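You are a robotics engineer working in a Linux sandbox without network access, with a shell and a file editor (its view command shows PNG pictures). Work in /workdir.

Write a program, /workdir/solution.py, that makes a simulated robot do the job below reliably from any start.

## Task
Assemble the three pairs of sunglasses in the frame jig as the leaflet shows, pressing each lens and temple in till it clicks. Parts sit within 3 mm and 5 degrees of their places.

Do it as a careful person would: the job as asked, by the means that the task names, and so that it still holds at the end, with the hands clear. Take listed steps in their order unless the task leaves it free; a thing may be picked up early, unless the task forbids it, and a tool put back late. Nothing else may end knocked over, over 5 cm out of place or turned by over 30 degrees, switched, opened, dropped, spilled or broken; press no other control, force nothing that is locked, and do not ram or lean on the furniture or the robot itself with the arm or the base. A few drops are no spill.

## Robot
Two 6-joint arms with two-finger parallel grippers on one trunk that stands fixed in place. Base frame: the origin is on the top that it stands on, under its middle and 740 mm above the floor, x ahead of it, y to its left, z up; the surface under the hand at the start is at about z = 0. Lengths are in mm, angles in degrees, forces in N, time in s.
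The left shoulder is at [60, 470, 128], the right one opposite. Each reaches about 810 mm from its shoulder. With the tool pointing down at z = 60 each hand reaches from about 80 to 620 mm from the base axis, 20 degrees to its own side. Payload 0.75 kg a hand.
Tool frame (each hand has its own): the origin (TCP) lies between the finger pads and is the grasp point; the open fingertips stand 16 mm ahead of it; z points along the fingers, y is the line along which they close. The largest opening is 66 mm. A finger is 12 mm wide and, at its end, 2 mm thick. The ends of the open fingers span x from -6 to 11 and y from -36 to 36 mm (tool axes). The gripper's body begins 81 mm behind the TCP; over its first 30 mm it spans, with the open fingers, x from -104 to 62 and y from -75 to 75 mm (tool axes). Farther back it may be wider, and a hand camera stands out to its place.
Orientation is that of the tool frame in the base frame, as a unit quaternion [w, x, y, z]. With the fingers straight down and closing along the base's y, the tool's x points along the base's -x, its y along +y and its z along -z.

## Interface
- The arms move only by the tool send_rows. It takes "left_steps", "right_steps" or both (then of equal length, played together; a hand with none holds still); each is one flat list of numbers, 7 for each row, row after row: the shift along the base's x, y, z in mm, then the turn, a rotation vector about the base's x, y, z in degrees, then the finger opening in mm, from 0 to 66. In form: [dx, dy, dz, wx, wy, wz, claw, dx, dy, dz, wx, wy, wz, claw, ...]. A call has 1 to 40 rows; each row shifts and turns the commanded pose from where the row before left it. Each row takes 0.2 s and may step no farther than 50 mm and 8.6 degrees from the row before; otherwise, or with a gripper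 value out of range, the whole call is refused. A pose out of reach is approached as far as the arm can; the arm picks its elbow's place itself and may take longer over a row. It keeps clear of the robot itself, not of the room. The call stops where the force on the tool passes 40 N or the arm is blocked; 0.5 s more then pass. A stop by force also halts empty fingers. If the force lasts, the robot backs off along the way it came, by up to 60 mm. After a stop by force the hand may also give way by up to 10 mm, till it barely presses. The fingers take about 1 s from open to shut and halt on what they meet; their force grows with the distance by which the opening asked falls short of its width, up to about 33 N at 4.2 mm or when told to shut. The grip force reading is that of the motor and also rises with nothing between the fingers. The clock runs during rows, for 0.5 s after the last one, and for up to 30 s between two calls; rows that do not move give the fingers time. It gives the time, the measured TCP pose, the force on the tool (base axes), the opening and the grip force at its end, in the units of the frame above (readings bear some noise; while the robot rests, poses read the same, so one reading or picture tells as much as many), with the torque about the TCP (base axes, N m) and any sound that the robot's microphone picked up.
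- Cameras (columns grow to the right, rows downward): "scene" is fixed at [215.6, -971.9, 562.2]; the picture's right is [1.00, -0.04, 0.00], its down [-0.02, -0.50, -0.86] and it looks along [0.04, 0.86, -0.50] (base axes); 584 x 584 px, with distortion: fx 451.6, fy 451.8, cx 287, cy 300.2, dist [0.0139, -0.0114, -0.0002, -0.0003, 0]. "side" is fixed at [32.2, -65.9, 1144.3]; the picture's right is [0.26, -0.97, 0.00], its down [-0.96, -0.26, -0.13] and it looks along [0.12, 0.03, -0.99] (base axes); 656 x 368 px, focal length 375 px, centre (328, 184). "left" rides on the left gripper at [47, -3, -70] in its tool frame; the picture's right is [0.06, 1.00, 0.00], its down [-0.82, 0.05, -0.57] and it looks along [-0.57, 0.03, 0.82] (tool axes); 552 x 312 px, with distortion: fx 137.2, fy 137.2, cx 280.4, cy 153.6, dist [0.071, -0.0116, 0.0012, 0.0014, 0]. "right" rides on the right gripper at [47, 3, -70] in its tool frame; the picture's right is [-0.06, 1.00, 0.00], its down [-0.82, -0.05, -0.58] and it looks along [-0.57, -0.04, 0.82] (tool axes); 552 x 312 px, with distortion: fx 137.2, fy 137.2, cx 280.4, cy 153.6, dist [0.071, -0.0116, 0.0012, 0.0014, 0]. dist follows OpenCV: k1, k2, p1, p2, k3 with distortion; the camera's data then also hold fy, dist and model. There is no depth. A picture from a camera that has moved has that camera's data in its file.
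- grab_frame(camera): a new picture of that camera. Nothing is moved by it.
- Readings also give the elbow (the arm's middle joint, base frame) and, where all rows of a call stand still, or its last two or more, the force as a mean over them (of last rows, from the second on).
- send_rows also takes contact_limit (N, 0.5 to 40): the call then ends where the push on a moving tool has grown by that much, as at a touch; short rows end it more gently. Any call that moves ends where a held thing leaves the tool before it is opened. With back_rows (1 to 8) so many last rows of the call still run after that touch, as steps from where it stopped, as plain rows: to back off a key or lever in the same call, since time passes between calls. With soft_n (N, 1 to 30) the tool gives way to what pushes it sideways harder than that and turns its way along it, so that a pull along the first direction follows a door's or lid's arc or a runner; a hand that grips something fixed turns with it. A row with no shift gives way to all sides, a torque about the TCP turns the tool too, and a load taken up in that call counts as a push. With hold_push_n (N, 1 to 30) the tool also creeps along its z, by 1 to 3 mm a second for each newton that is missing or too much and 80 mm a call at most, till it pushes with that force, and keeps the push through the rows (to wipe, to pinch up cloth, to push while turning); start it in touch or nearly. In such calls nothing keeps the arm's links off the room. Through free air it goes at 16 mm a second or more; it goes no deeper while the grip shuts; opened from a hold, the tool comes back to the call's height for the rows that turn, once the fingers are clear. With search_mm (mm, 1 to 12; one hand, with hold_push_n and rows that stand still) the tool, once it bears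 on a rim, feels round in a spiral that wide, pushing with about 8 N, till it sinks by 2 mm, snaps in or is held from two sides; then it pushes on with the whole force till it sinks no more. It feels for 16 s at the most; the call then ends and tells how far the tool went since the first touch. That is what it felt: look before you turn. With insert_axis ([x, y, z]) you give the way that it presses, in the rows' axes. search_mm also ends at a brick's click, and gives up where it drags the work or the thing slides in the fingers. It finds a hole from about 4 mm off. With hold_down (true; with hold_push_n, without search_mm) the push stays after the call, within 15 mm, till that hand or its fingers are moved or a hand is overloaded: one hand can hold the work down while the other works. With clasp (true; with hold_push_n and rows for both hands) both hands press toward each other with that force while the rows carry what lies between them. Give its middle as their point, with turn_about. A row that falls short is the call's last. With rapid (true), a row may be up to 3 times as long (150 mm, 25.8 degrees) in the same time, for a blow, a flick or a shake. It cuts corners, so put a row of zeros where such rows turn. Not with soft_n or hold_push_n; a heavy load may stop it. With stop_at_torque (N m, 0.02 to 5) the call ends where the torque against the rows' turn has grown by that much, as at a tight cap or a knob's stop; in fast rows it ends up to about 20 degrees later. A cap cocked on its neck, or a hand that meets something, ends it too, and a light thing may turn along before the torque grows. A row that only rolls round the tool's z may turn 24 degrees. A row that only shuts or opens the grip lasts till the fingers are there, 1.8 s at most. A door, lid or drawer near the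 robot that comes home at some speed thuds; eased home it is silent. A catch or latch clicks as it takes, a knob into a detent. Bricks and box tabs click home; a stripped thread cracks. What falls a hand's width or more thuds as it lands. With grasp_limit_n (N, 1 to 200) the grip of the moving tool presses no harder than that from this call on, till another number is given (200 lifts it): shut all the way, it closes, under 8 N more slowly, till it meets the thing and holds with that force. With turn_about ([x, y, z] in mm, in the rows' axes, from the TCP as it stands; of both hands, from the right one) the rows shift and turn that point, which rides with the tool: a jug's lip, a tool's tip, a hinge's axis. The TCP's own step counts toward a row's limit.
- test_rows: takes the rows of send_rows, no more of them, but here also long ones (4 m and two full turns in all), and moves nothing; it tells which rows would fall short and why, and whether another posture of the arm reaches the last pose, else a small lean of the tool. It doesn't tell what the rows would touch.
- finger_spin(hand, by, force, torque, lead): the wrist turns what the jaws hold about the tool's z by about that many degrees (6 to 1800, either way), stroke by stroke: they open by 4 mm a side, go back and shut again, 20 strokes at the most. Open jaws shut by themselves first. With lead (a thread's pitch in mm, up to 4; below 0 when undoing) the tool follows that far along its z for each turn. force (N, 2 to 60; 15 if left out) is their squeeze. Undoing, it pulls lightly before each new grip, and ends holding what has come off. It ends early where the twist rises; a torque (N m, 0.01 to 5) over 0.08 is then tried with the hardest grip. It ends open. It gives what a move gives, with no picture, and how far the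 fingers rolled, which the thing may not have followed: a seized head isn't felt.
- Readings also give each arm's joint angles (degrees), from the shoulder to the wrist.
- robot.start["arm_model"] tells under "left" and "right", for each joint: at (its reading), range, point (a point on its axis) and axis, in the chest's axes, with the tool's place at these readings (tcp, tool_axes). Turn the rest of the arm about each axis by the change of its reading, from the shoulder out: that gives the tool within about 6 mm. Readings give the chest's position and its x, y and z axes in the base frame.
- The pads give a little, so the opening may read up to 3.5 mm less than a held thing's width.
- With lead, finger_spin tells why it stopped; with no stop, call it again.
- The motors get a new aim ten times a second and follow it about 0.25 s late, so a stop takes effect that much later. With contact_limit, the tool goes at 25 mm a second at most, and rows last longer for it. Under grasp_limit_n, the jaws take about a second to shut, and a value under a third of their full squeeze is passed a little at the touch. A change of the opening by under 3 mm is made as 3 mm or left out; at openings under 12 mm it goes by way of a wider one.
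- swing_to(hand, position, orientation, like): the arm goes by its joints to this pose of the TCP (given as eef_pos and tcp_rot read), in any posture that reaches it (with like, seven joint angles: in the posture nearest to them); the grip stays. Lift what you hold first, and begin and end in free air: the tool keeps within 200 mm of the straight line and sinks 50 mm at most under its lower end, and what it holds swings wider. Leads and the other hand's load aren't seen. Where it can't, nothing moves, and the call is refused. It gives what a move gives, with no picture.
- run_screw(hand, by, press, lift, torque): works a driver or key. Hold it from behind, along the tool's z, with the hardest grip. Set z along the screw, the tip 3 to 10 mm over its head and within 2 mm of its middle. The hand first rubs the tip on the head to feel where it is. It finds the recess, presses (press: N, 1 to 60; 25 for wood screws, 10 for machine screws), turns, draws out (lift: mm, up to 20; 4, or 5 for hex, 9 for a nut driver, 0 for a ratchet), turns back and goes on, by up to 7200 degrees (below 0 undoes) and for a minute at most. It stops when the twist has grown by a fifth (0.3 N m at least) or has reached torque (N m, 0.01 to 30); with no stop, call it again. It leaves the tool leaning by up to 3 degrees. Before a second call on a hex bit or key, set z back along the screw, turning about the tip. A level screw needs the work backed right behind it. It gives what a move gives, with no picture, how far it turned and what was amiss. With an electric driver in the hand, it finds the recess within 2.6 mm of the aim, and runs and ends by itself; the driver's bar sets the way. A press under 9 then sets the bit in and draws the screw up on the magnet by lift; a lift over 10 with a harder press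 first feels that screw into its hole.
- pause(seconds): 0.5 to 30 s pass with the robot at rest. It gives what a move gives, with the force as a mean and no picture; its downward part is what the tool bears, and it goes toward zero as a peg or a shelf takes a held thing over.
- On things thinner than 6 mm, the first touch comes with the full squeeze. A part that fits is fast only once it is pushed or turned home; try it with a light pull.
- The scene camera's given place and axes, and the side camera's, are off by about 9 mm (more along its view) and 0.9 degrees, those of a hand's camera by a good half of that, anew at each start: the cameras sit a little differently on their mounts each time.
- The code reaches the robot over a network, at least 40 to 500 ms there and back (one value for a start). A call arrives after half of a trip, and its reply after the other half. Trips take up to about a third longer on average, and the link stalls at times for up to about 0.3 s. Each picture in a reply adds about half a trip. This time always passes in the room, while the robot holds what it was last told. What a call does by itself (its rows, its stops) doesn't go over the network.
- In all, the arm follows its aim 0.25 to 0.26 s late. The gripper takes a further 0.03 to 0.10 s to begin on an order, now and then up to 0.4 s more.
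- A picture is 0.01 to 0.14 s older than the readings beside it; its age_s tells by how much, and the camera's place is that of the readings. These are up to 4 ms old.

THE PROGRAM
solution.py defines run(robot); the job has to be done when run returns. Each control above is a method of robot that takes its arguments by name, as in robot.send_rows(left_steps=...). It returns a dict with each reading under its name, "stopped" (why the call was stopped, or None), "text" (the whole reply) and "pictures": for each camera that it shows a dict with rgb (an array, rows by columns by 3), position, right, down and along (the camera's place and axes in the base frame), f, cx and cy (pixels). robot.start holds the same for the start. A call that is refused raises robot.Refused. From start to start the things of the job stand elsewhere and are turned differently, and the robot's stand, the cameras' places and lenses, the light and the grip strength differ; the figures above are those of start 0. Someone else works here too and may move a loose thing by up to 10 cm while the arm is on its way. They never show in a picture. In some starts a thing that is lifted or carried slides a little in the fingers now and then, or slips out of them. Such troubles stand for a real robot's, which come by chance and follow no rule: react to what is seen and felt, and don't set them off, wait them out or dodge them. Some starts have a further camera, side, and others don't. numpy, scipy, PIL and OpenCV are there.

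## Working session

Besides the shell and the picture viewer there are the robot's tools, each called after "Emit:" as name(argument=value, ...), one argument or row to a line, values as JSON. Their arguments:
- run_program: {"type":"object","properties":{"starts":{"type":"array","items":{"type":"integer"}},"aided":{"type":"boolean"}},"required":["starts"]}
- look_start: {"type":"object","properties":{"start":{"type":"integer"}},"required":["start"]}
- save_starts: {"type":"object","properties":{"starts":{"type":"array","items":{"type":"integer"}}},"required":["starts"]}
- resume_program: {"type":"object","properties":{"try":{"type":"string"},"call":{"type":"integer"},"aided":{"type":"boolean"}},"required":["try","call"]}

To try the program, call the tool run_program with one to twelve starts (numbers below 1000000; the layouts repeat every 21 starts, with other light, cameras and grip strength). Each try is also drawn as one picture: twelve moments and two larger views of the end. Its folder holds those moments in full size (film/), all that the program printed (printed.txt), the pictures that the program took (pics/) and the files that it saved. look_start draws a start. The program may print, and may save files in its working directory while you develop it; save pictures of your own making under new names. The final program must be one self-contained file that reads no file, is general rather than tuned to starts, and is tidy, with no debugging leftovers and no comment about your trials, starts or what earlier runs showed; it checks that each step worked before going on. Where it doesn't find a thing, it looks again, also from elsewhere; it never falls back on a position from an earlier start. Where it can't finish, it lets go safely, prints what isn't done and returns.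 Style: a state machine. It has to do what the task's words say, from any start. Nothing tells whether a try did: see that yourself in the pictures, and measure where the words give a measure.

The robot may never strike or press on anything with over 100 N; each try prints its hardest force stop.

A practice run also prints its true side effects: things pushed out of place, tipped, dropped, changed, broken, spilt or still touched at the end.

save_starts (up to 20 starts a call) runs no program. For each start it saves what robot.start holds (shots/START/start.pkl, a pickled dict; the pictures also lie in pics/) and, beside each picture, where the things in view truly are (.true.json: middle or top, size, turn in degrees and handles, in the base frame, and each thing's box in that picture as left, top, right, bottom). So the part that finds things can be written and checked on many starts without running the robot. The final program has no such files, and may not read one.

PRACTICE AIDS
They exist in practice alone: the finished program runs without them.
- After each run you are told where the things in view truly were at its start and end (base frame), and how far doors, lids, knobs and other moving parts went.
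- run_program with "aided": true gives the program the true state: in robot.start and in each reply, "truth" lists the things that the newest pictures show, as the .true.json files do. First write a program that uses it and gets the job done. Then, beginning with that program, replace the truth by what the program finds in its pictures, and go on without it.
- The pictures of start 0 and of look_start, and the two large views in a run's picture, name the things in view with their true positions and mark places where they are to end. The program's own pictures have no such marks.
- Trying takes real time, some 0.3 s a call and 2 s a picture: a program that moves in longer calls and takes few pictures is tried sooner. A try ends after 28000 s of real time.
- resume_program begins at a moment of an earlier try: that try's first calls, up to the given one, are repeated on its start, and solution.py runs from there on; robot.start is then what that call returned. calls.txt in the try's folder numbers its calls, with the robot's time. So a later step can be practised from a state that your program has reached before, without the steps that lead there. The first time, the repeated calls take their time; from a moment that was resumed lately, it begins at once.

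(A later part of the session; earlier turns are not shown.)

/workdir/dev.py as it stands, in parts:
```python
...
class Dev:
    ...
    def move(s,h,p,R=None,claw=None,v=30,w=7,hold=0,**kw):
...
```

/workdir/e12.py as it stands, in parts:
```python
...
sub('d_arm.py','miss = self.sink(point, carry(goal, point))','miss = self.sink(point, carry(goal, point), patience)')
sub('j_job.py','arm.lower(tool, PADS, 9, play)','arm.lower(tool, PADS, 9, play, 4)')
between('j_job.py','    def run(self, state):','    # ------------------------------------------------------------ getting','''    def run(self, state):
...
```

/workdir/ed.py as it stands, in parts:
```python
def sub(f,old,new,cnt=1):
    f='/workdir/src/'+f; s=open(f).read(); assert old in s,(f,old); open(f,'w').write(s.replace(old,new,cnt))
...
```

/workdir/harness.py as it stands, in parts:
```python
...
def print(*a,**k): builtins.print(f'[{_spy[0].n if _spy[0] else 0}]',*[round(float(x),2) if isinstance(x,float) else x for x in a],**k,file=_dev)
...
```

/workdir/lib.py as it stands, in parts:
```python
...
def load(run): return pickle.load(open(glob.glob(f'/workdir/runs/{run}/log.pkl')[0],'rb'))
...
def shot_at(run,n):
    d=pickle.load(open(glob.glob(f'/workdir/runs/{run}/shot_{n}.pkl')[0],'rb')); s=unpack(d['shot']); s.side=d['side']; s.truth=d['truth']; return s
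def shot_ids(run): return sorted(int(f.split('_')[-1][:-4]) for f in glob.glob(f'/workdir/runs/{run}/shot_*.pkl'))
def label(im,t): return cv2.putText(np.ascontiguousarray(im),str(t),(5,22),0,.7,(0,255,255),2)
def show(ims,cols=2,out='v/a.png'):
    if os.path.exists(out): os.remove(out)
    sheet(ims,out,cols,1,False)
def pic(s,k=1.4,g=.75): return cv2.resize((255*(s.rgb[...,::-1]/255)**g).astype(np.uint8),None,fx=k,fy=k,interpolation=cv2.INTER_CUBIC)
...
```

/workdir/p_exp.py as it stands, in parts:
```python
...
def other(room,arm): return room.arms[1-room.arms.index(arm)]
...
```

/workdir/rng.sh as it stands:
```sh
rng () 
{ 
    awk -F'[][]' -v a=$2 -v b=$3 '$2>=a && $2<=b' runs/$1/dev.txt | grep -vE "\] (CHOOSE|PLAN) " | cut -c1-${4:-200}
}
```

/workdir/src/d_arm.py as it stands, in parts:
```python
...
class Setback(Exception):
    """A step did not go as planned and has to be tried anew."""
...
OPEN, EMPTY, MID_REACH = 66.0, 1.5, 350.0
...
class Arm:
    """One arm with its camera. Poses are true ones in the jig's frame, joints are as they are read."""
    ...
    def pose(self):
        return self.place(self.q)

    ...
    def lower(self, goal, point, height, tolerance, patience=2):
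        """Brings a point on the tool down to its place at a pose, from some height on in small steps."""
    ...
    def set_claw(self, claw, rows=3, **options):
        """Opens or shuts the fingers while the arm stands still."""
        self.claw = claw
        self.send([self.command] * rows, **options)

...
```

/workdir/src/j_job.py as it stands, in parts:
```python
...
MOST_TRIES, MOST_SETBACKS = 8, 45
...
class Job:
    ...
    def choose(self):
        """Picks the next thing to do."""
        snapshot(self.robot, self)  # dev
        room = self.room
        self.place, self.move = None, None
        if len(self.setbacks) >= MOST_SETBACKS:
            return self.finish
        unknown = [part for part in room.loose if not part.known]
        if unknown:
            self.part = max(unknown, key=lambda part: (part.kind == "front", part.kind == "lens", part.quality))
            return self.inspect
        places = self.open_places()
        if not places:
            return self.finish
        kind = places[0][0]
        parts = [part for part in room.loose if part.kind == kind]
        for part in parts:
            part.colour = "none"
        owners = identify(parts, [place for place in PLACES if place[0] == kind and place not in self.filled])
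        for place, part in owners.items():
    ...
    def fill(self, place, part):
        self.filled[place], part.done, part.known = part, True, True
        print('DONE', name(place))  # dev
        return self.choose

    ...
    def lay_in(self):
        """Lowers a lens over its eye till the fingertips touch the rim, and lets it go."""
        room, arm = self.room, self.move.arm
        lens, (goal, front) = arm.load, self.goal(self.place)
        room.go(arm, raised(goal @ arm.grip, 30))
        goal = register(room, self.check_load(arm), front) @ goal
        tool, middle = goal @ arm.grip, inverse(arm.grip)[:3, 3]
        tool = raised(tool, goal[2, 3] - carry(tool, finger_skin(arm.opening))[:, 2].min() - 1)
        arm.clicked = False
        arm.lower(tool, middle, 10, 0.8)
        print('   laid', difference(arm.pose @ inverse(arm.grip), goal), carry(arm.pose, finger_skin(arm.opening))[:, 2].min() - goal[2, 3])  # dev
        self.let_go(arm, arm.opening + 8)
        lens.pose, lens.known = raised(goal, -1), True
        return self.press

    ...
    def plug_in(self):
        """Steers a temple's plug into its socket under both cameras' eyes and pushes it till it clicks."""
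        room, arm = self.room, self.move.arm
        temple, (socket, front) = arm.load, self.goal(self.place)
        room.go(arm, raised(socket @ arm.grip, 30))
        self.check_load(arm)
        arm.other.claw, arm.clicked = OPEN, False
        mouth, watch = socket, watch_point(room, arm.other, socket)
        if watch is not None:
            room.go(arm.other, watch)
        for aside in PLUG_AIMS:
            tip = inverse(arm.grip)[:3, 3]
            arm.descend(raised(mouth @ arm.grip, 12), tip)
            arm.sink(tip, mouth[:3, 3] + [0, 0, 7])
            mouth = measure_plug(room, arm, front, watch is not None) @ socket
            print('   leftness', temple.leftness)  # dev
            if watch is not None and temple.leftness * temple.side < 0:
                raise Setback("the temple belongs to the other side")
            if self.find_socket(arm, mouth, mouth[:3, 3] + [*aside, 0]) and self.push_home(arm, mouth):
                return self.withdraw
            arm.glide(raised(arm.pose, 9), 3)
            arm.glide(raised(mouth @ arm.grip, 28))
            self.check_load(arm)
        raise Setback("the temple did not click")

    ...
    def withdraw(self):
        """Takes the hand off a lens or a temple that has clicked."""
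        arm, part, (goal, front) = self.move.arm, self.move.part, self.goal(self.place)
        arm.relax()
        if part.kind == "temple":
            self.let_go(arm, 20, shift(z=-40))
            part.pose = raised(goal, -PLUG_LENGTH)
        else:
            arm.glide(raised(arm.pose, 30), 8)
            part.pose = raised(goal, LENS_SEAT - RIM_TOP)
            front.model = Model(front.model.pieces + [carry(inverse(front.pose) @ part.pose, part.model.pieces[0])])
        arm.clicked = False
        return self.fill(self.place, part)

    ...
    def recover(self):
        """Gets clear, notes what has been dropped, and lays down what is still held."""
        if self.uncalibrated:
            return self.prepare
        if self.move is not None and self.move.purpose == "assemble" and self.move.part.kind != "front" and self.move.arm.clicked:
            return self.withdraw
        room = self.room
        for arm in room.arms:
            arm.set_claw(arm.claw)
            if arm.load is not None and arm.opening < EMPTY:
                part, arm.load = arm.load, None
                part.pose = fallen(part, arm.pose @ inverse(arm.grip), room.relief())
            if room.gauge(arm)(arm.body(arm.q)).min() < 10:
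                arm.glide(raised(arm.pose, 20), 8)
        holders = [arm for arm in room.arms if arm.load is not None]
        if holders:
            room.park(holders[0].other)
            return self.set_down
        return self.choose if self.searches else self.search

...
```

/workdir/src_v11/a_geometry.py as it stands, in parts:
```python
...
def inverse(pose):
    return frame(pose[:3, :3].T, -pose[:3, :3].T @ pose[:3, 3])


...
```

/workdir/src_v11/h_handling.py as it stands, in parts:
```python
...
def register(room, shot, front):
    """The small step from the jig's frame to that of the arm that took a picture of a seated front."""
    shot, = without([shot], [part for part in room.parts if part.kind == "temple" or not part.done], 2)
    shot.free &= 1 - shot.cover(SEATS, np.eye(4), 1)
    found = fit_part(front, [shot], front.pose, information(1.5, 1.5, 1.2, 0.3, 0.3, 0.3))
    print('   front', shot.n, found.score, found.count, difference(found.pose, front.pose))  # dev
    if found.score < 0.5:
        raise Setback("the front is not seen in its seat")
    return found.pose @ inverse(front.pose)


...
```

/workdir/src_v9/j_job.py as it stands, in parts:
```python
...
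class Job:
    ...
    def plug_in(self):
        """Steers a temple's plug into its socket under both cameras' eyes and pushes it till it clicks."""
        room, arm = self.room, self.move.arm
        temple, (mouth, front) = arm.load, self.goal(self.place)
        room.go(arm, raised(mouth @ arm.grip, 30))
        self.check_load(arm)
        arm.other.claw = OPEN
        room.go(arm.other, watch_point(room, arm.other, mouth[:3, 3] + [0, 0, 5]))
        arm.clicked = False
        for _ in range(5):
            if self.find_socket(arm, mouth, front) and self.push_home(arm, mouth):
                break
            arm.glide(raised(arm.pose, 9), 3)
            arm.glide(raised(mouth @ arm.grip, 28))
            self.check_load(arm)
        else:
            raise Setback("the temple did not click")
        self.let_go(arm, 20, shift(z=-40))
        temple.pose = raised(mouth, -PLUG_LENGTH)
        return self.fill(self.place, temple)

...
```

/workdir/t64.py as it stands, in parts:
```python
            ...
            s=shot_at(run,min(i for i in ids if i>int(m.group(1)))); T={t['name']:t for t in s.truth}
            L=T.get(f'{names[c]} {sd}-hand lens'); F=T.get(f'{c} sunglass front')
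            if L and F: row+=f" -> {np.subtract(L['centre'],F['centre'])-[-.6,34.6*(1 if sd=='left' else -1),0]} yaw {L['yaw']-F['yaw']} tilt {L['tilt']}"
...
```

```bash
cd /workdir && for d in runs/03[789]_*; do awk '/\] [A-Z_]+ t /{st=$2} /heard/{n=split($0,a,"heard"); print st, a[2]}' $d/dev.txt; done | cut -c1-60 | sort | uniq -c
cat > e13.py <<'E'
from ed import *
sub('j_job.py','''        arm.clicked = False
        arm.lower(tool, middle''','''        arm.lower(tool, middle''')
sub('j_job.py','arm.other.claw, arm.clicked = OPEN, False','arm.other.claw = OPEN')
sub('j_job.py','''        arm.clicked = False
        return self.fill(self.place, part)''','''        return self.fill(self.place, part)''')
sub('j_job.py','''        self.place, self.move = None, None
        if len(self.setbacks) >= MOST_SETBACKS:
            return self.finish
''','''        self.place, self.move = None, None
        for arm in room.arms:
            arm.clicked = False
        if len(self.setbacks) >= MOST_SETBACKS:
            return self.finish
        for place in [place for place, part in self.filled.items() if not part.known]:
            self.filled.pop(place).done = False
''')
sub('h_handling.py','''    if found.score < 0.5:
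        raise Setback("the front''','''    if found.score < 0.5:
        front.known, front.looks = False, 0
        raise Setback("the front''')
sub('j_job.py','''self.move is not None and self.move.purpose == "assemble" and self.move.part.kind != "front" and self.move.arm.clicked:''','''self.move is not None and self.move.arm.clicked and self.move.purpose == "assemble" and self.move.part.kind != "front":''')
E
python e13.py && python mk.py && cat > hook.py <<'E'
globals()['MOST_SETBACKS']=16
import os
_k=int(os.getcwd().split('start')[-1]); _rng=np.random.default_rng(_k); _travel=Arm.travel; _seen={}
_drops={'lens':set(_rng.choice(6,2,replace=False)),'front':set(_rng.choice(3,1))if _k%2 else set(),'temple':set(_rng.choice(6,1)) if _k%2==0 else set()}
def travel(self,waypoints,_rng=_rng,_travel=_travel,_seen=_seen,_drops=_drops):
    if self.load is not None:
        L=_seen.setdefault(self.load.kind,[])
        if self.load not in L:
            L.append(self.load)
            if len(L)-1 in _drops[self.load.kind]:
                path=[self.q,*waypoints]; u=_rng.uniform(0,len(waypoints)); i=int(u)
                _travel(self,list(path[1:i+1])+[path[i]+(u-i)*(path[i+1]-path[i])])
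                print('INJECT drop',self.load,(self.pose@inverse(self.grip))[:3,3])
                self.set_claw(self.opening+10,3); self.set_claw(0,4); raise Setback('injected drop')
    return _travel(self,waypoints)
Arm.travel=travel
E
```

```text
    101 PLUG_IN : snap
     99 PRESS : snap
```

Emit:
run_program(
  starts=[48,52,54,58,38,60,40,41],
  aided=true,
)

```text
start 48: the program ran to its end; ended at 2773 s after 1624 calls; force stops 2, the hardest at 42 N; side effects: none; picture: runs/045_start48/film.png
truly, at the start (base frame, mm): black sunglass front middle [376.0, 14.0, 18.0], turned 58.0 degrees; brown sunglass front middle [363.0, 322.0, 23.0], turned 101.0 degrees; red sunglass front middle [202.0, 273.0, 6.0], turned 121.0 degrees; green left-hand lens middle [430.0, -143.0, 25.0], turned -90.0 degrees; green right-hand lens middle [430.0, -217.0, 25.0], turned -90.0 degrees; orange left-hand lens middle [278.0, -143.0, 25.0], turned -90.0 degrees; orange right-hand lens middle [278.0, -217.0, 25.0], turned -90.0 degrees; grey left-hand lens middle [354.0, -143.0, 25.0], turned -90.0 degrees; grey right-hand lens middle [354.0, -217.0, 25.0], turned -90.0 degrees; black left-hand plug-in temple middle [170.0, -191.0, 4.0], turned 175.0 degrees; black right-hand plug-in temple middle [454.0, -418.0, 3.0], turned -148.0 degrees; brown left-hand plug-in temple middle [282.0, -417.0, 5.0], turned 9.0 degrees; brown right-hand plug-in temple middle [520.0, -269.0, 2.0], turned 30.0 degrees; red left-hand plug-in temple middle [539.0, -265.0, 5.0], turned -29.0 degrees; red right-hand plug-in temple middle [205.0, -348.0, 5.0], turned 64.0 degrees; temple holder middle [375.0, -322.0, 17.0], turned -90.0 degrees
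truly, at the end (base frame, mm): black sunglass front middle [276.0, 19.0, 18.0], turned -90.0 degrees; brown sunglass front middle [355.0, 20.0, 18.0], turned -90.0 degrees; red sunglass front middle [436.0, 20.0, 18.0], turned -90.0 degrees; green left-hand lens middle [352.0, 13.0, 20.0], turned -93.0 degrees; green right-hand lens middle [430.0, -217.0, 25.0], turned -90.0 degrees; orange left-hand lens middle [354.0, 55.0, 15.0], turned -90.0 degrees; orange right-hand lens middle [194.0, -107.0, 2.0], turned -60.0 degrees; grey left-hand lens middle [435.0, 58.0, 18.0], turned 92.0 degrees; grey right-hand lens middle [435.0, -14.0, 15.0], turned -90.0 degrees; black left-hand plug-in temple middle [271.0, 80.0, 92.0], turned -91.0 degrees; black right-hand plug-in temple middle [454.0, -418.0, 3.0], turned -148.0 degrees; brown left-hand plug-in temple middle [453.0, 126.0, 9.0], turned -56.0 degrees; brown right-hand plug-in temple middle [336.0, 23.0, 15.0], turned 162.0 degrees; red left-hand plug-in temple middle [431.0, 81.0, 92.0], turned -92.0 degrees; red right-hand plug-in temple middle [431.0, -40.0, 92.0], turned -90.0 degrees; temple holder middle [375.0, -322.0, 17.0], turned -90.0 degrees
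filled 8 setbacks 16 t 2773.1

start 52: the program ran to its end; ended at 1924 s after 1197 calls; force stops 0; side effects: none; picture: runs/045_start52/film.png
truly, at the start (base frame, mm): black sunglass front middle [283.0, 62.0, 22.0], turned -21.0 degrees; brown sunglass front middle [157.0, 255.0, 15.0], turned -87.0 degrees; red sunglass front middle [254.0, 345.0, 20.0], turned -82.0 degrees; green left-hand lens middle [383.0, -147.0, 25.0], turned -92.0 degrees; green right-hand lens middle [381.0, -221.0, 25.0], turned -92.0 degrees; orange left-hand lens middle [232.0, -143.0, 25.0], turned -92.0 degrees; orange right-hand lens middle [229.0, -216.0, 25.0], turned -92.0 degrees; grey left-hand lens middle [307.0, -145.0, 25.0], turned -92.0 degrees; grey right-hand lens middle [305.0, -218.0, 25.0], turned -92.0 degrees; black left-hand plug-in temple middle [103.0, -279.0, 4.0], turned 178.0 degrees; black right-hand plug-in temple middle [602.0, -292.0, 3.0], turned 10.0 degrees; brown left-hand plug-in temple middle [403.0, -86.0, 10.0], turned 101.0 degrees; brown right-hand plug-in temple middle [499.0, -410.0, 3.0], turned 43.0 degrees; red left-hand plug-in temple middle [304.0, -431.0, 4.0], turned -138.0 degrees; red right-hand plug-in temple middle [319.0, -348.0, 4.0], turned -87.0 degrees; cotton mop middle [415.0, 490.0, 9.0], turned -90.0 degrees
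truly, at the end (base frame, mm): black sunglass front middle [276.0, 20.0, 18.0], turned -90.0 degrees; brown sunglass front middle [355.0, 20.0, 18.0], turned -90.0 degrees; red sunglass front middle [435.0, 21.0, 18.0], turned -90.0 degrees; green left-hand lens middle [275.0, 54.0, 15.0], turned -90.0 degrees; green right-hand lens middle [275.0, -15.0, 15.0], turned -90.0 degrees; orange left-hand lens middle [355.0, 55.0, 15.0], turned -90.0 degrees; orange right-hand lens middle [354.0, -15.0, 15.0], turned -90.0 degrees; grey left-hand lens middle [434.0, 55.0, 15.0], turned -90.0 degrees; grey right-hand lens middle [251.0, -171.0, 17.0], turned 157.0 degrees; black left-hand plug-in temple middle [271.0, 81.0, 92.0], turned -93.0 degrees; black right-hand plug-in temple middle [271.0, -40.0, 92.0], turned -90.0 degrees; brown left-hand plug-in temple middle [351.0, 81.0, 92.0], turned -92.0 degrees; brown right-hand plug-in temple middle [350.0, -40.0, 92.0], turned -92.0 degrees; red left-hand plug-in temple middle [430.0, 81.0, 92.0], turned -89.0 degrees; red right-hand plug-in temple middle [431.0, -40.0, 92.0], turned -87.0 degrees; new felt wheel middle [305.0, 540.0, 10.0], turned -90.0 degrees
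filled 14 setbacks 6 t 1923.7

start 54: the program ran to its end; ended at 1170 s after 724 calls; force stops 5, the hardest at 287 N; side effects: none; picture: runs/045_start54/film.png
truly, at the start (base frame, mm): black sunglass front middle [336.0, 223.0, 12.0], turned -175.0 degrees; brown sunglass front middle [459.0, -67.0, 18.0], turned 54.0 degrees; red sunglass front middle [339.0, -4.0, 22.0], turned -79.0 degrees; green left-hand lens middle [430.0, -243.0, 25.0], turned -90.0 degrees; green right-hand lens middle [430.0, -317.0, 25.0], turned -90.0 degrees; orange left-hand lens middle [278.0, -243.0, 25.0], turned -90.0 degrees; orange right-hand lens middle [278.0, -317.0, 25.0], turned -90.0 degrees; grey left-hand lens middle [354.0, -243.0, 25.0], turned -90.0 degrees; grey right-hand lens middle [354.0, -317.0, 25.0], turned -90.0 degrees; black left-hand plug-in temple middle [393.0, -531.0, 4.0], turned -143.0 degrees; black right-hand plug-in temple middle [559.0, -460.0, 3.0], turned -67.0 degrees; brown left-hand plug-in temple middle [247.0, -463.0, 4.0], turned 144.0 degrees; brown right-hand plug-in temple middle [530.0, -334.0, 5.0], turned -61.0 degrees; red left-hand plug-in temple middle [229.0, -161.0, 14.0], turned 89.0 degrees; red right-hand plug-in temple middle [248.0, -382.0, 8.0], turned 118.0 degrees; spacer collar middle [415.0, 470.0, 8.0], turned -90.0 degrees
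truly, at the end (base frame, mm): black sunglass front middle [253.0, -99.0, 18.0], turned -108.0 degrees; brown sunglass front middle [355.0, -81.0, 18.0], turned -90.0 degrees; red sunglass front middle [435.0, -80.0, 18.0], turned -90.0 degrees; green left-hand lens middle [446.0, -231.0, 10.0], turned -92.0 degrees; green right-hand lens middle [444.0, -304.0, 10.0], turned -100.0 degrees; orange left-hand lens middle [316.0, -195.0, 10.0], turned -1.0 degrees; orange right-hand lens middle [260.0, -312.0, 2.0], turned -92.0 degrees; grey left-hand lens middle [434.0, -46.0, 15.0], turned -91.0 degrees; grey right-hand lens middle [261.0, -54.0, 19.0], turned -78.0 degrees; black left-hand plug-in temple middle [393.0, -531.0, 4.0], turned -143.0 degrees; black right-hand plug-in temple middle [559.0, -460.0, 3.0], turned -67.0 degrees; brown left-hand plug-in temple middle [247.0, -463.0, 4.0], turned 144.0 degrees; brown right-hand plug-in temple middle [530.0, -334.0, 5.0], turned -61.0 degrees; red left-hand plug-in temple middle [181.0, -238.0, 3.0], turned -142.0 degrees; red right-hand plug-in temple middle [249.0, -383.0, 3.0], turned 99.0 degrees; new felt wheel middle [305.0, 440.0, 10.0], turned -90.0 degrees
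filled 4 setbacks 16 t 1170.4

start 58: the program ran to its end; ended at 1682 s after 927 calls; force stops 0; side effects: none; picture: runs/045_start58/film.png
truly, at the start (base frame, mm): black sunglass front middle [314.0, -20.0, 18.0], turned 50.0 degrees; brown sunglass front middle [335.0, 213.0, 22.0], turned -54.0 degrees; red sunglass front middle [224.0, 322.0, 15.0], turned -154.0 degrees; green left-hand lens middle [436.0, -146.0, 25.0], turned -92.0 degrees; green right-hand lens middle [434.0, -220.0, 25.0], turned -92.0 degrees; orange left-hand lens middle [284.0, -142.0, 25.0], turned -92.0 degrees; orange right-hand lens middle [282.0, -215.0, 25.0], turned -92.0 degrees; grey left-hand lens middle [360.0, -144.0, 25.0], turned -92.0 degrees; grey right-hand lens middle [358.0, -217.0, 25.0], turned -92.0 degrees; black left-hand plug-in temple middle [173.0, -347.0, 4.0], turned -132.0 degrees; black right-hand plug-in temple middle [165.0, -224.0, 3.0], turned 149.0 degrees; brown left-hand plug-in temple middle [139.0, -132.0, 4.0], turned -93.0 degrees; brown right-hand plug-in temple middle [298.0, -435.0, 3.0], turned 3.0 degrees; red left-hand plug-in temple middle [555.0, -256.0, 4.0], turned -49.0 degrees; red right-hand plug-in temple middle [212.0, -406.0, 3.0], turned 10.0 degrees; cotton mop middle [415.0, 490.0, 9.0], turned -90.0 degrees
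truly, at the end (base frame, mm): black sunglass front middle [275.0, 20.0, 18.0], turned -90.0 degrees; brown sunglass front middle [356.0, 20.0, 18.0], turned -90.0 degrees; red sunglass front middle [435.0, 20.0, 18.0], turned -90.0 degrees; green left-hand lens middle [274.0, 54.0, 15.0], turned -89.0 degrees; green right-hand lens middle [275.0, -15.0, 15.0], turned -90.0 degrees; orange left-hand lens middle [297.0, -92.0, 8.0], turned -32.0 degrees; orange right-hand lens middle [355.0, -15.0, 15.0], turned -91.0 degrees; grey left-hand lens middle [435.0, 55.0, 15.0], turned -90.0 degrees; grey right-hand lens middle [435.0, -15.0, 15.0], turned -90.0 degrees; black left-hand plug-in temple middle [270.0, 80.0, 92.0], turned -91.0 degrees; black right-hand plug-in temple middle [271.0, -41.0, 92.0], turned -90.0 degrees; brown left-hand plug-in temple middle [351.0, 80.0, 92.0], turned -91.0 degrees; brown right-hand plug-in temple middle [351.0, -41.0, 92.0], turned -90.0 degrees; red left-hand plug-in temple middle [431.0, 80.0, 92.0], turned -89.0 degrees; red right-hand plug-in temple middle [431.0, -39.0, 92.0], turned -93.0 degrees; temple holder middle [375.0, -322.0, 17.0], turned -90.0 degrees
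filled 14 setbacks 10 t 1681.5

start 38: the program ran to its end; ended at 1925 s after 1190 calls; force stops 0; side effects: none; picture: runs/045_start38/film.png
truly, at the start (base frame, mm): black sunglass front middle [270.0, 288.0, 24.0], turned -14.0 degrees; brown sunglass front middle [266.0, 81.0, 24.0], turned 78.0 degrees; red sunglass front middle [448.0, 34.0, 18.0], turned 136.0 degrees; green left-hand lens middle [430.0, -143.0, 25.0], turned -90.0 degrees; green right-hand lens middle [430.0, -217.0, 25.0], turned -90.0 degrees; orange left-hand lens middle [278.0, -143.0, 25.0], turned -90.0 degrees; orange right-hand lens middle [278.0, -217.0, 25.0], turned -90.0 degrees; grey left-hand lens middle [354.0, -143.0, 25.0], turned -90.0 degrees; grey right-hand lens middle [354.0, -217.0, 25.0], turned -90.0 degrees; black left-hand plug-in temple middle [566.0, -265.0, 4.0], turned -139.0 degrees; black right-hand plug-in temple middle [270.0, -449.0, 3.0], turned 65.0 degrees; brown left-hand plug-in temple middle [86.0, -171.0, 4.0], turned -170.0 degrees; brown right-hand plug-in temple middle [210.0, -101.0, 3.0], turned -6.0 degrees; red left-hand plug-in temple middle [572.0, -381.0, 4.0], turned 129.0 degrees; red right-hand plug-in temple middle [503.0, -431.0, 3.0], turned -86.0 degrees; lens rest middle [355.0, -180.0, 12.0], turned -90.0 degrees
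truly, at the end (base frame, mm): black sunglass front middle [275.0, 20.0, 18.0], turned -90.0 degrees; brown sunglass front middle [356.0, 21.0, 18.0], turned -90.0 degrees; red sunglass front middle [436.0, 20.0, 18.0], turned -90.0 degrees; green left-hand lens middle [174.0, -128.0, 2.0], turned -90.0 degrees; green right-hand lens middle [274.0, -15.0, 15.0], turned -91.0 degrees; orange left-hand lens middle [355.0, 55.0, 15.0], turned -90.0 degrees; orange right-hand lens middle [355.0, -14.0, 15.0], turned -90.0 degrees; grey left-hand lens middle [435.0, 55.0, 15.0], turned -90.0 degrees; grey right-hand lens middle [435.0, -15.0, 15.0], turned -89.0 degrees; black left-hand plug-in temple middle [271.0, 80.0, 92.0], turned -90.0 degrees; black right-hand plug-in temple middle [270.0, -41.0, 92.0], turned -89.0 degrees; brown left-hand plug-in temple middle [351.0, 81.0, 92.0], turned -92.0 degrees; brown right-hand plug-in temple middle [351.0, -40.0, 92.0], turned -89.0 degrees; red left-hand plug-in temple middle [431.0, 81.0, 92.0], turned -92.0 degrees; red right-hand plug-in temple middle [431.0, -40.0, 92.0], turned -92.0 degrees; temple holder middle [375.0, -322.0, 17.0], turned -90.0 degrees
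filled 14 setbacks 7 t 1924.6

start 60: the program ran to its end; ended at 2193 s after 1252 calls; force stops 2, the hardest at 40 N; side effects: none; picture: runs/045_start60/film.png
truly, at the start (base frame, mm): black sunglass front middle [230.0, 160.0, 21.0], turned -176.0 degrees; brown sunglass front middle [307.0, -10.0, 18.0], turned 48.0 degrees; red sunglass front middle [439.0, 5.0, 22.0], turned -90.0 degrees; green left-hand lens middle [418.0, -204.0, 25.0], turned -90.0 degrees; green right-hand lens middle [419.0, -278.0, 25.0], turned -90.0 degrees; orange left-hand lens middle [266.0, -205.0, 25.0], turned -90.0 degrees; orange right-hand lens middle [267.0, -279.0, 25.0], turned -90.0 degrees; grey left-hand lens middle [342.0, -205.0, 25.0], turned -90.0 degrees; grey right-hand lens middle [343.0, -278.0, 25.0], turned -90.0 degrees; black left-hand plug-in temple middle [354.0, -133.0, 4.0], turned 58.0 degrees; black right-hand plug-in temple middle [517.0, -310.0, 6.0], turned -121.0 degrees; brown left-hand plug-in temple middle [476.0, -108.0, 4.0], turned 138.0 degrees; brown right-hand plug-in temple middle [286.0, -487.0, 3.0], turned 25.0 degrees; red left-hand plug-in temple middle [193.0, -249.0, 4.0], turned -26.0 degrees; red right-hand plug-in temple middle [435.0, -401.0, 3.0], turned -48.0 degrees; cotton mop middle [415.0, 440.0, 9.0], turned -90.0 degrees
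truly, at the end (base frame, mm): black sunglass front middle [275.0, -30.0, 18.0], turned -90.0 degrees; brown sunglass front middle [356.0, -30.0, 18.0], turned -90.0 degrees; red sunglass front middle [435.0, -31.0, 18.0], turned -90.0 degrees; green left-hand lens middle [275.0, 4.0, 15.0], turned -90.0 degrees; green right-hand lens middle [274.0, -65.0, 15.0], turned -89.0 degrees; orange left-hand lens middle [355.0, 5.0, 15.0], turned -90.0 degrees; orange right-hand lens middle [355.0, -64.0, 15.0], turned -91.0 degrees; grey left-hand lens middle [432.0, 5.0, 19.0], turned 86.0 degrees; grey right-hand lens middle [434.0, -65.0, 15.0], turned -90.0 degrees; black left-hand plug-in temple middle [271.0, 30.0, 92.0], turned -92.0 degrees; black right-hand plug-in temple middle [270.0, -90.0, 92.0], turned -92.0 degrees; brown left-hand plug-in temple middle [351.0, 31.0, 92.0], turned -93.0 degrees; brown right-hand plug-in temple middle [351.0, -89.0, 92.0], turned -92.0 degrees; red left-hand plug-in temple middle [430.0, 30.0, 92.0], turned -92.0 degrees; red right-hand plug-in temple middle [430.0, -91.0, 92.0], turned -91.0 degrees; temple holder middle [321.0, -387.0, 17.0], turned -93.0 degrees
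filled 14 setbacks 9 t 2193.2

start 40: the program ran to its end; ended at 2057 s after 1204 calls; force stops 4, the hardest at 40 N; side effects: none; picture: runs/045_start40/film.png
truly, at the start (base frame, mm): black sunglass front middle [339.0, 26.0, 18.0], turned -20.0 degrees; brown sunglass front middle [241.0, 214.0, 24.0], turned -115.0 degrees; red sunglass front middle [362.0, 323.0, 11.0], turned 148.0 degrees; green left-hand lens middle [423.0, -133.0, 25.0], turned -85.0 degrees; green right-hand lens middle [430.0, -207.0, 25.0], turned -85.0 degrees; orange left-hand lens middle [272.0, -147.0, 25.0], turned -85.0 degrees; orange right-hand lens middle [278.0, -220.0, 25.0], turned -85.0 degrees; grey left-hand lens middle [347.0, -140.0, 25.0], turned -85.0 degrees; grey right-hand lens middle [354.0, -213.0, 25.0], turned -85.0 degrees; black left-hand plug-in temple middle [528.0, -353.0, 3.0], turned 120.0 degrees; black right-hand plug-in temple middle [148.0, -326.0, 3.0], turned -19.0 degrees; brown left-hand plug-in temple middle [124.0, -302.0, 6.0], turned 180.0 degrees; brown right-hand plug-in temple middle [213.0, -144.0, 6.0], turned -112.0 degrees; red left-hand plug-in temple middle [445.0, -384.0, 6.0], turned 62.0 degrees; red right-hand plug-in temple middle [544.0, -289.0, 3.0], turned 151.0 degrees; temple holder middle [375.0, -322.0, 17.0], turned -90.0 degrees
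truly, at the end (base frame, mm): black sunglass front middle [275.0, 20.0, 18.0], turned -90.0 degrees; brown sunglass front middle [356.0, 21.0, 18.0], turned -90.0 degrees; red sunglass front middle [435.0, 20.0, 18.0], turned -90.0 degrees; green left-hand lens middle [275.0, 54.0, 15.0], turned -91.0 degrees; green right-hand lens middle [274.0, -15.0, 15.0], turned -91.0 degrees; orange left-hand lens middle [355.0, 55.0, 15.0], turned -90.0 degrees; orange right-hand lens middle [354.0, -19.0, 18.0], turned 89.0 degrees; grey left-hand lens middle [434.0, 54.0, 15.0], turned -90.0 degrees; grey right-hand lens middle [434.0, -15.0, 15.0], turned -90.0 degrees; black left-hand plug-in temple middle [271.0, 80.0, 92.0], turned -89.0 degrees; black right-hand plug-in temple middle [164.0, -118.0, 3.0], turned -37.0 degrees; brown left-hand plug-in temple middle [351.0, 81.0, 92.0], turned -91.0 degrees; brown right-hand plug-in temple middle [214.0, -146.0, 5.0], turned -139.0 degrees; red left-hand plug-in temple middle [430.0, 80.0, 92.0], turned -91.0 degrees; red right-hand plug-in temple middle [459.0, 76.0, 11.0], turned -128.0 degrees; temple holder middle [375.0, -322.0, 17.0], turned -90.0 degrees
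filled 11 setbacks 16 t 2057.1

start 41: the program ran to its end; ended at 1551 s after 1005 calls; force stops 1, the hardest at 40 N; side effects: none; picture: runs/045_start41/film.png
truly, at the start (base frame, mm): black sunglass front middle [189.0, 75.0, 13.0], turned 143.0 degrees; brown sunglass front middle [422.0, 171.0, 11.0], turned -8.0 degrees; red sunglass front middle [460.0, 357.0, 12.0], turned 151.0 degrees; green left-hand lens middle [420.0, -150.0, 25.0], turned -93.0 degrees; green right-hand lens middle [417.0, -223.0, 25.0], turned -93.0 degrees; orange left-hand lens middle [268.0, -142.0, 25.0], turned -93.0 degrees; orange right-hand lens middle [265.0, -216.0, 25.0], turned -93.0 degrees; grey left-hand lens middle [344.0, -146.0, 25.0], turned -93.0 degrees; grey right-hand lens middle [341.0, -219.0, 25.0], turned -93.0 degrees; black left-hand plug-in temple middle [436.0, -405.0, 4.0], turned 68.0 degrees; black right-hand plug-in temple middle [247.0, -297.0, 8.0], turned 134.0 degrees; brown left-hand plug-in temple middle [484.0, -70.0, 4.0], turned 144.0 degrees; brown right-hand plug-in temple middle [553.0, -285.0, 3.0], turned 156.0 degrees; red left-hand plug-in temple middle [271.0, -334.0, 4.0], turned -31.0 degrees; red right-hand plug-in temple middle [198.0, -208.0, 3.0], turned -44.0 degrees; temple holder middle [375.0, -322.0, 17.0], turned -90.0 degrees
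truly, at the end (base frame, mm): black sunglass front middle [276.0, 20.0, 18.0], turned -90.0 degrees; brown sunglass front middle [355.0, 20.0, 18.0], turned -90.0 degrees; red sunglass front middle [435.0, 19.0, 18.0], turned -90.0 degrees; green left-hand lens middle [275.0, 55.0, 15.0], turned -90.0 degrees; green right-hand lens middle [275.0, -14.0, 15.0], turned -90.0 degrees; orange left-hand lens middle [354.0, 55.0, 15.0], turned -89.0 degrees; orange right-hand lens middle [355.0, -15.0, 15.0], turned -90.0 degrees; grey left-hand lens middle [434.0, 54.0, 15.0], turned -90.0 degrees; grey right-hand lens middle [434.0, -15.0, 15.0], turned -90.0 degrees; black left-hand plug-in temple middle [271.0, 81.0, 92.0], turned -92.0 degrees; black right-hand plug-in temple middle [271.0, -40.0, 92.0], turned -89.0 degrees; brown left-hand plug-in temple middle [350.0, 81.0, 92.0], turned -91.0 degrees; brown right-hand plug-in temple middle [351.0, -40.0, 92.0], turned -88.0 degrees; red left-hand plug-in temple middle [430.0, 80.0, 92.0], turned -91.0 degrees; red right-hand plug-in temple middle [430.0, -40.0, 92.0], turned -92.0 degrees; temple holder middle [376.0, -322.0, 17.0], turned -90.0 degrees
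filled 15 setbacks 4 t 1551.2
```

```bash
cd /workdir && for d in runs/045_start*; do echo == $d; grep -E "SETBACK|stopped|Traceback|left the tool|INJECT" $d/dev.txt | grep -v injected | sed "s/\[' .*//; s/(the readings.*//" | cut -c1-130 | uniq -c -f1 | sed 's/^ *//' ; done
```

```text
== runs/045_start38
1 [177] SETBACK the left arm cannot reach that far 
1 [335] INJECT drop brown lens 1 [-10.9  -15.11  58.41]
1 [412] INJECT drop black lens 1 [ -7.8  -32.88  52.89]
1 [424] SETBACK the black pair's left lens cannot be gripped 
1 [814] INJECT drop red temple 1 [93.42 66.8  65.39]
1 [819]    >> t=1314.4 stopped in row 5 (right hand): the held thing left the tool; the commanded pose is now the measured one
1 [819] SETBACK the right arm was stopped on its way 
1 [963]    >> t=1561.8 stopped in row 24 (right hand): the held thing left the tool; the commanded pose is now the measured one
1 [963] SETBACK the right arm was stopped on its way 
== runs/045_start40
1 [281]    >> t=505.7 heard: snap|stopped in row 3 (right hand): the force on the tool passed its limit at 40 N 
1 [336] INJECT drop black lens 1 [-69.78  25.99  48.7 ]
1 [394]    >> t=681.5 stopped in row 5 (left hand): the force on the tool passed its limit at 40 N 
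1 [394] SETBACK the left arm was stopped on its way 
1 [454] INJECT drop brown lens -1 [ -67.99 -227.5    54.51]
1 [521]    >> t=877.2 stopped in row 3 (right hand): the force on the tool passed its limit at 40 N 
1 [560] SETBACK the fingers did not get hold of a lens 
1 [641]    >> t=1063.3 stopped in row 3 (right hand): the force on the tool passed its limit at 40 N 
1 [660] SETBACK a lens does not click 
2 [686] SETBACK the fingers did not get hold of a lens 
1 [716] SETBACK a lens is no longer where it was 
1 [724] SETBACK the brown pair's right lens cannot be gripped 
1 [963] SETBACK a temple is no longer where it was 
1 [1008]    >> t=1646.3 stopped in row 2 (right hand): the held thing left the tool; the commanded pose is now the measured one
1 [1008] SETBACK the right arm was stopped on its way 
1 [1106] INJECT drop red temple -1 [ 95.7  -64.1  163.89]
4 [1130] SETBACK the fingers did not get hold of a temple 
== runs/045_start41
1 [225] INJECT drop black front -1 [-162.43   48.4    41.94]
1 [383]    >> t=651.0 stopped in row 3 (right hand): the force on the tool passed its limit at 40 N 
1 [383] SETBACK the right arm was stopped on its way 
1 [397] INJECT drop red lens -1 [ 74.9  -67.95  54.55]
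1 [481] INJECT drop black lens -1 [-50.06 -61.02  49.69]
== runs/045_start48
1 [274] INJECT drop red lens 1 [ 57.69 -56.82  61.69]
1 [326]    >> t=610.0 stopped in row 3 (right hand): the force on the tool passed its limit at 40 N 
1 [347] SETBACK a lens does not click 
1 [361] SETBACK a lens is no longer where it was 
1 [369] SETBACK the red pair's left lens cannot be gripped 
1 [387] SETBACK the fingers did not get hold of a lens 
1 [403] SETBACK a lens is no longer where it was 
1 [421] SETBACK the fingers did not get hold of a lens 
1 [437] SETBACK a lens is no longer where it was 
1 [491] INJECT drop black lens 1 [-21.37 -19.75  49.15]
2 [513] SETBACK the fingers did not get hold of a lens 
1 [785] SETBACK the right arm cannot be steered finely enough 
1 [1248]    >> t=2113.2 stopped in row 1 (right hand): the force on the tool passed its limit at 42 N 
1 [1251] SETBACK a temple has slipped from the fingers 
1 [1315] INJECT drop brown temple 1 [ 22.73  46.76 102.89]
1 [1539] SETBACK the fingers did not get hold of a temple 
1 [1620] SETBACK the right arm cannot be steered finely enough 
== runs/045_start52
1 [422] INJECT drop red lens -1 [  33.91 -129.84   63.77]
1 [432] SETBACK a temple is no longer where it was 
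2 [466] SETBACK a lens is no longer where it was 
1 [556] INJECT drop brown lens -1 [-122.82 -233.43   55.48]
1 [857] INJECT drop black temple 1 [-77.16  54.99 274.48]
== runs/045_start54
1 [340] INJECT drop brown lens 1 [ -66.87 -148.11   56.07]
1 [360] SETBACK the fingers did not get hold of a lens 
6 [366] SETBACK the brown pair's left lens cannot be gripped 
1 [415]    >> t=714.1 stopped in row 1 (right hand): the force on the tool passed its limit at 40 N 
1 [418] SETBACK the fingers did not get hold of a lens 
1 [498] SETBACK the right arm cannot be steered finely enough 
1 [511] SETBACK a lens is no longer where it was 
1 [565]    >> t=934.9 stopped in row 3 (right hand): the force on the tool passed its limit at 41 N 
2 [602] SETBACK the fingers did not get hold of a lens 
1 [651]    >> t=1072.7 stopped in row 1 (right hand): the force on the tool passed its limit at 40 N 
1 [651] SETBACK the right arm was stopped on its way 
1 [678]    >> t=1106.5 stopped in row 2 (right hand): the force on the tool passed its limit at 42 N 
1 [691]    >> t=1121.3 stopped in row 3 (right hand): the force on the tool passed its limit at 287 N 
1 [694] SETBACK a lens does not click 
1 [720] SETBACK the fingers did not get hold of a lens 
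== runs/045_start58
1 [328] INJECT drop brown lens 1 [ -45.55 -107.75   58.59]
7 [336] SETBACK the brown pair's left lens cannot be gripped 
1 [396] INJECT drop black lens 1 [  58.73 -120.55   51.08]
1 [870] INJECT drop black temple -1 [-160.73 -122.85   34.98]
== runs/045_start60
1 [260] INJECT drop red lens 1 [  -2.36 -161.16   55.09]
1 [317]    >> t=596.9 stopped in row 2 (right hand): the force on the tool passed its limit at 40 N 
1 [335]    >> t=621.0 stopped in row 1 (right hand): the force on the tool passed its limit at 40 N 
1 [338] SETBACK a lens does not click 
2 [444] SETBACK the fingers did not get hold of a lens 
1 [482] INJECT drop brown lens 1 [-2.21 33.06 48.42]
2 [494] SETBACK the brown pair's left lens cannot be gripped 
1 [518] SETBACK a lens is no longer where it was 
1 [717] INJECT drop red temple 1 [26.65 48.44 51.81]
```

```bash
cd /workdir && . ./rng.sh; rng 045_start54 625 696 180
```

```text
[625]    descend [ 1.    0.19 -0.26] [ 0.25 -0.18 -0.02] 2.49
[626]    down [ 0.14 -0.35  0.19] -0.45
[627]    shut 34.3
[629]    in hand 629 0.97 0.8 45 34.3 [-0.63  0.3  -0.42  6.8   2.87 -0.02]
[629] LAY_IN t 1043.8 cpu 82.49
[631]    in hand 631 0.99 0.98 27 34.3 [ 0.   -0.15 -0.39  2.42 -0.06 -0.36]
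[631]    front 631 0.94 154 [-0.08  0.75 -0.5   0.02 -0.01 -0.08]
[632]    descend [-0.61  0.92  2.6 ] [0.13 0.09 0.03] 1.56
[638]    sunk [ 0.17 -0.13 -1.9 ]
[638]    laid [-0.17  0.13  4.59 -0.2   0.1  -0.19] 0.89
[640] PRESS t 1058.2 cpu 82.68
[643]    descend [0.8  0.31 0.15] [0.   0.21 0.02] 0.38
[645]    F 4 [-0.57  0.1   1.98] [3.6, 6.8, 14.5] False
[646]    F 8 [-0.51  0.02  2.  ] [2.2, 3.7, 16.5] False
[647]    F 12 [-0.49 -0.05  2.  ] [4.8, 8.1, 20.7] False
[648]    F 16 [-0.49 -0.04  1.9 ] [3.9, 8.5, 23.7] False
[649]    F 20 [-0.49 -0.15  1.9 ] [4.4, 9.0, 29.5] False
[650]    F 24 [-0.37 -0.13  1.91] [1.7, 2.0, 27.4] False
[651]    >> t=1072.7 stopped in row 1 (right hand): the force on the tool passed its limit at 40 N (the readings are from after the stop); the commanded pose is now the measured on
[651] SETBACK the right arm was stopped on its way ['    self.drive([self.friction.aim(self.q)])', '    ~~~~~~~~~~^^^^^^^^^^^^^^^^^^^^^^^^^^^^^']
[651] RECOVER t 1072.7 cpu 82.79
[654] PRESS t 1076.8 cpu 82.83
[658]    descend [-1.22 -0.37  0.63] [-0.21  0.24  0.04] 2.32
[660]    F 4 [0.26 1.49 1.18] [-0.3, 0.6, 16.1] False
[661]    F 8 [0.26 1.49 1.18] [1.3, 4.3, 19.7] False
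[662]    F 12 [0.28 1.49 1.19] [-1.4, -3.1, 18.4] False
[663]    F 16 [0.38 1.5  1.19] [2.4, 4.5, 27.5] False
[664]    F 20 [0.4  1.54 1.1 ] [3.3, 5.1, 30.3] False
[665]    F 24 [0.41 1.45 1.11] [3.2, 5.8, 32.4] False
[669]    descend [-1.66 -0.4   1.12] [-0.36  0.31 -0.26] 1.48
[671]    F 4 [0.66 0.64 0.99] [2.5, 6.0, 16.3] False
[672]    F 8 [0.66 0.63 0.99] [3.3, 5.0, 19.2] False
[673]    F 12 [0.78 0.57 1.  ] [2.9, 5.8, 21.4] False
[674]    F 16 [0.78 0.57 1.  ] [5.1, 7.4, 25.0] False
[675]    F 20 [0.78 0.59 1.  ] [5.0, 9.2, 29.8] False
[676]    F 24 [0.8  0.5  1.01] [3.9, 6.9, 30.3] False
[677]    F 28 [0.8  0.5  1.01] [4.5, 10.0, 36.1] False
[678]    >> t=1106.5 stopped in row 2 (right hand): the force on the tool passed its limit at 42 N (the readings are from after the stop); the commanded pose is now the measured on
[681] TAKE_OUT t 1109.2 cpu 83.07
[684]    descend [ 0.15 -0.25  1.03] [-0.21  0.22 -0.09] 2.46
[689]    sunk [-0.23 -0.04 -2.05]
[691]    >> t=1121.3 stopped in row 3 (right hand): the force on the tool passed its limit at 287 N (the readings are from after the stop); the commanded pose is now the measured o
[692]    shut 0.0
[694] SETBACK a lens does not click ['  File "solution.py", line 1721, in run', '    state = state()']
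[694] RECOVER t 1125.3 cpu 83.18
[696] INSPECT t 1127.8 cpu 83.19
```

```bash
cd /workdir && python - <<'E'
from lib import *
run='045_start54'; ids=[i for i in shot_ids(run) if 628<=i<=700]; print(ids)
ims=[]
for i in ids[1:7]:
    s=shot_at(run,i); print(i,[(t['name'][:14],t['centre'],t['yaw'],t['tilt']) for t in s.truth if 'grey right' in t['name'] or 'black sun' in t['name'] or 'green l' in t['name']])
    ims.append(label(pic(s,2)[100:560,250:850],i))
show(ims,3)
for e in load(run):
    if 686<=e['n']<=694: print(e['n'],e['r']['right_force'],e['r']['right_grip_width'],e['r']['right_eef_pos'],e['r']['right_gripper_force'])
E
```

```text
[629, 631, 641, 655, 668, 681, 690, 692, 699]
631 [('black sunglass', [276.0, -79.0, 18.0], -90.0, 0), ('green left-han', [446.0, -231.0, 10.0], -92.0, 0), ('grey right-han', [275.0, -45.0, 48.0], -91.0, 8)]
641 [('black sunglass', [276.0, -79.0, 18.0], -90.0, 0), ('green left-han', [446.0, -231.0, 10.0], -92.0, 0), ('grey right-han', [274.0, -42.0, 19.0], -91.0, 12)]
655 [('black sunglass', [275.0, -80.0, 18.0], -90.0, 0), ('green left-han', [446.0, -231.0, 10.0], -92.0, 0), ('grey right-han', [274.0, -42.0, 18.0], -88.0, 6)]
668 [('black sunglass', [275.0, -79.0, 18.0], -90.0, 0), ('green left-han', [446.0, -231.0, 10.0], -92.0, 0), ('grey right-han', [274.0, -42.0, 18.0], -88.0, 6)]
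681 [('black sunglass', [275.0, -79.0, 18.0], -90.0, 0), ('green left-han', [446.0, -231.0, 10.0], -92.0, 0), ('grey right-han', [274.0, -42.0, 18.0], -88.0, 7)]
690 [('black sunglass', [275.0, -79.0, 18.0], -90.0, 0), ('green left-han', [446.0, -231.0, 10.0], -92.0, 0), ('grey right-han', [274.0, -41.0, 18.0], -89.0, 9)]
686 [-2.0, -1.6, 2.7] 41.9 [277.3, -48.8, 36.1] 0.0
687 [-1.9, -3.6, 2.1] 41.9 [277.2, -48.6, 34.3] 0.2
688 [-4.2, -7.8, 4.6] 41.9 [277.3, -48.5, 34.2] 0.2
689 [-4.2, -8.9, 2.4] 41.9 [277.5, -48.4, 34.2] 0.0
691 [2.7, 3.7, -2.5] 0.0 [270.4, -50.0, 52.8] 17.9
693 [5.8, 9.1, -2.1] 42.4 [269.0, -49.5, 54.3] 0.1
694 [0.2, 0.0, -5.1] 42.4 [270.8, -45.5, 105.2] 0.1
```

View /workdir/v/a.png

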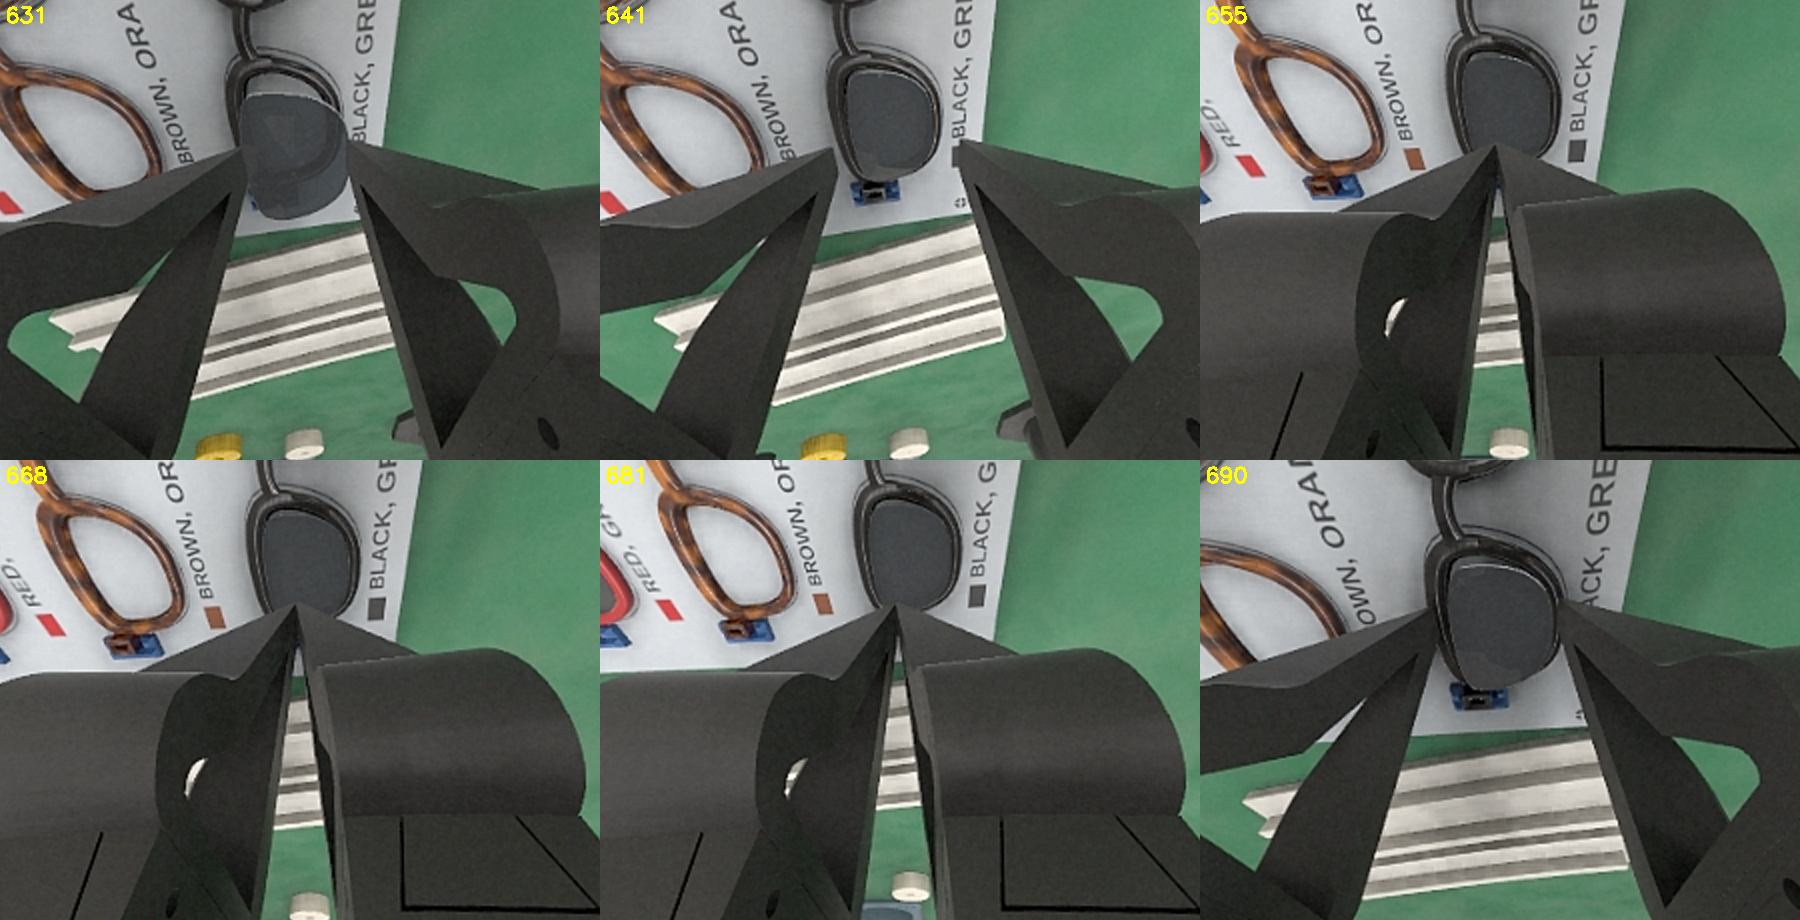

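```bash
cd /workdir && cat > t67.py <<'E'
from lib import *
import re,sys,json
names={'red':'grey','brown':'orange','black':'green'}
for d in sorted(glob.glob('runs/'+sys.argv[1])):
    run=d.split('/')[1]; ids=shot_ids(run); L=open(d+'/dev.txt').read().split('\n')
    J=None
    for i in ids:
        T={t['name']:t for t in shot_at(run,i).truth}
        k=[n for n in T if 'jig' in n]
        if k: J=np.array(T[k[0]]['centre']); break
    for k,l in enumerate(L):
        m=re.match(r'\[(\d+)\] INJECT drop (\w+) (\w+) (-?\d)',l)
        if not m: continue
        n,c,kind,sd=m.groups(); n=int(n); sd='left' if sd=='1' else 'right'
        nm={'lens':f'{names[c]} {sd}-hand lens','temple':f'{c} {sd}-hand plug-in temple','front':f'{c} sunglass front'}[kind]
        t=None
        for i in [i for i in ids if i>n][:8]:
            T={t['name']:t for t in shot_at(run,i).truth}
            if nm in T: t=T[nm]; break
        ins=[x for x in L[k:k+14] if '   inspect' in x or 'instead' in x][:2]
        print(run[4:],n,nm,l.split('[')[-1][:-1],'->',t and (np.subtract(t['centre'],J*[1,1,0]).round(),t['yaw'],t['tilt']),'|',' | '.join(re.sub(r'.*\] (0\.\d+ \[[^\]]*\]).*',r'\1',x) if 'inspect' in x else x[6:] for x in ins))
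E
python t67.py '045_*'
```

```text
Traceback (most recent call last):
  File "/workdir/t67.py", line 21, in <module>
    print(run[4:],n,nm,l.split('[')[-1][:-1],'->',t and (np.subtract(t['centre'],J*[1,1,0]).round(),t['yaw'],t['tilt']),'|',' | '.join(re.sub(r'.*\] (0\.\d+ \[[^\]]*\]).*',r'\1',x) if 'inspect' in x else x[6:] for x in ins))
                                                                                 ~^~~~~~~~
TypeError: can't multiply sequence by non-int of type 'NoneType'
```

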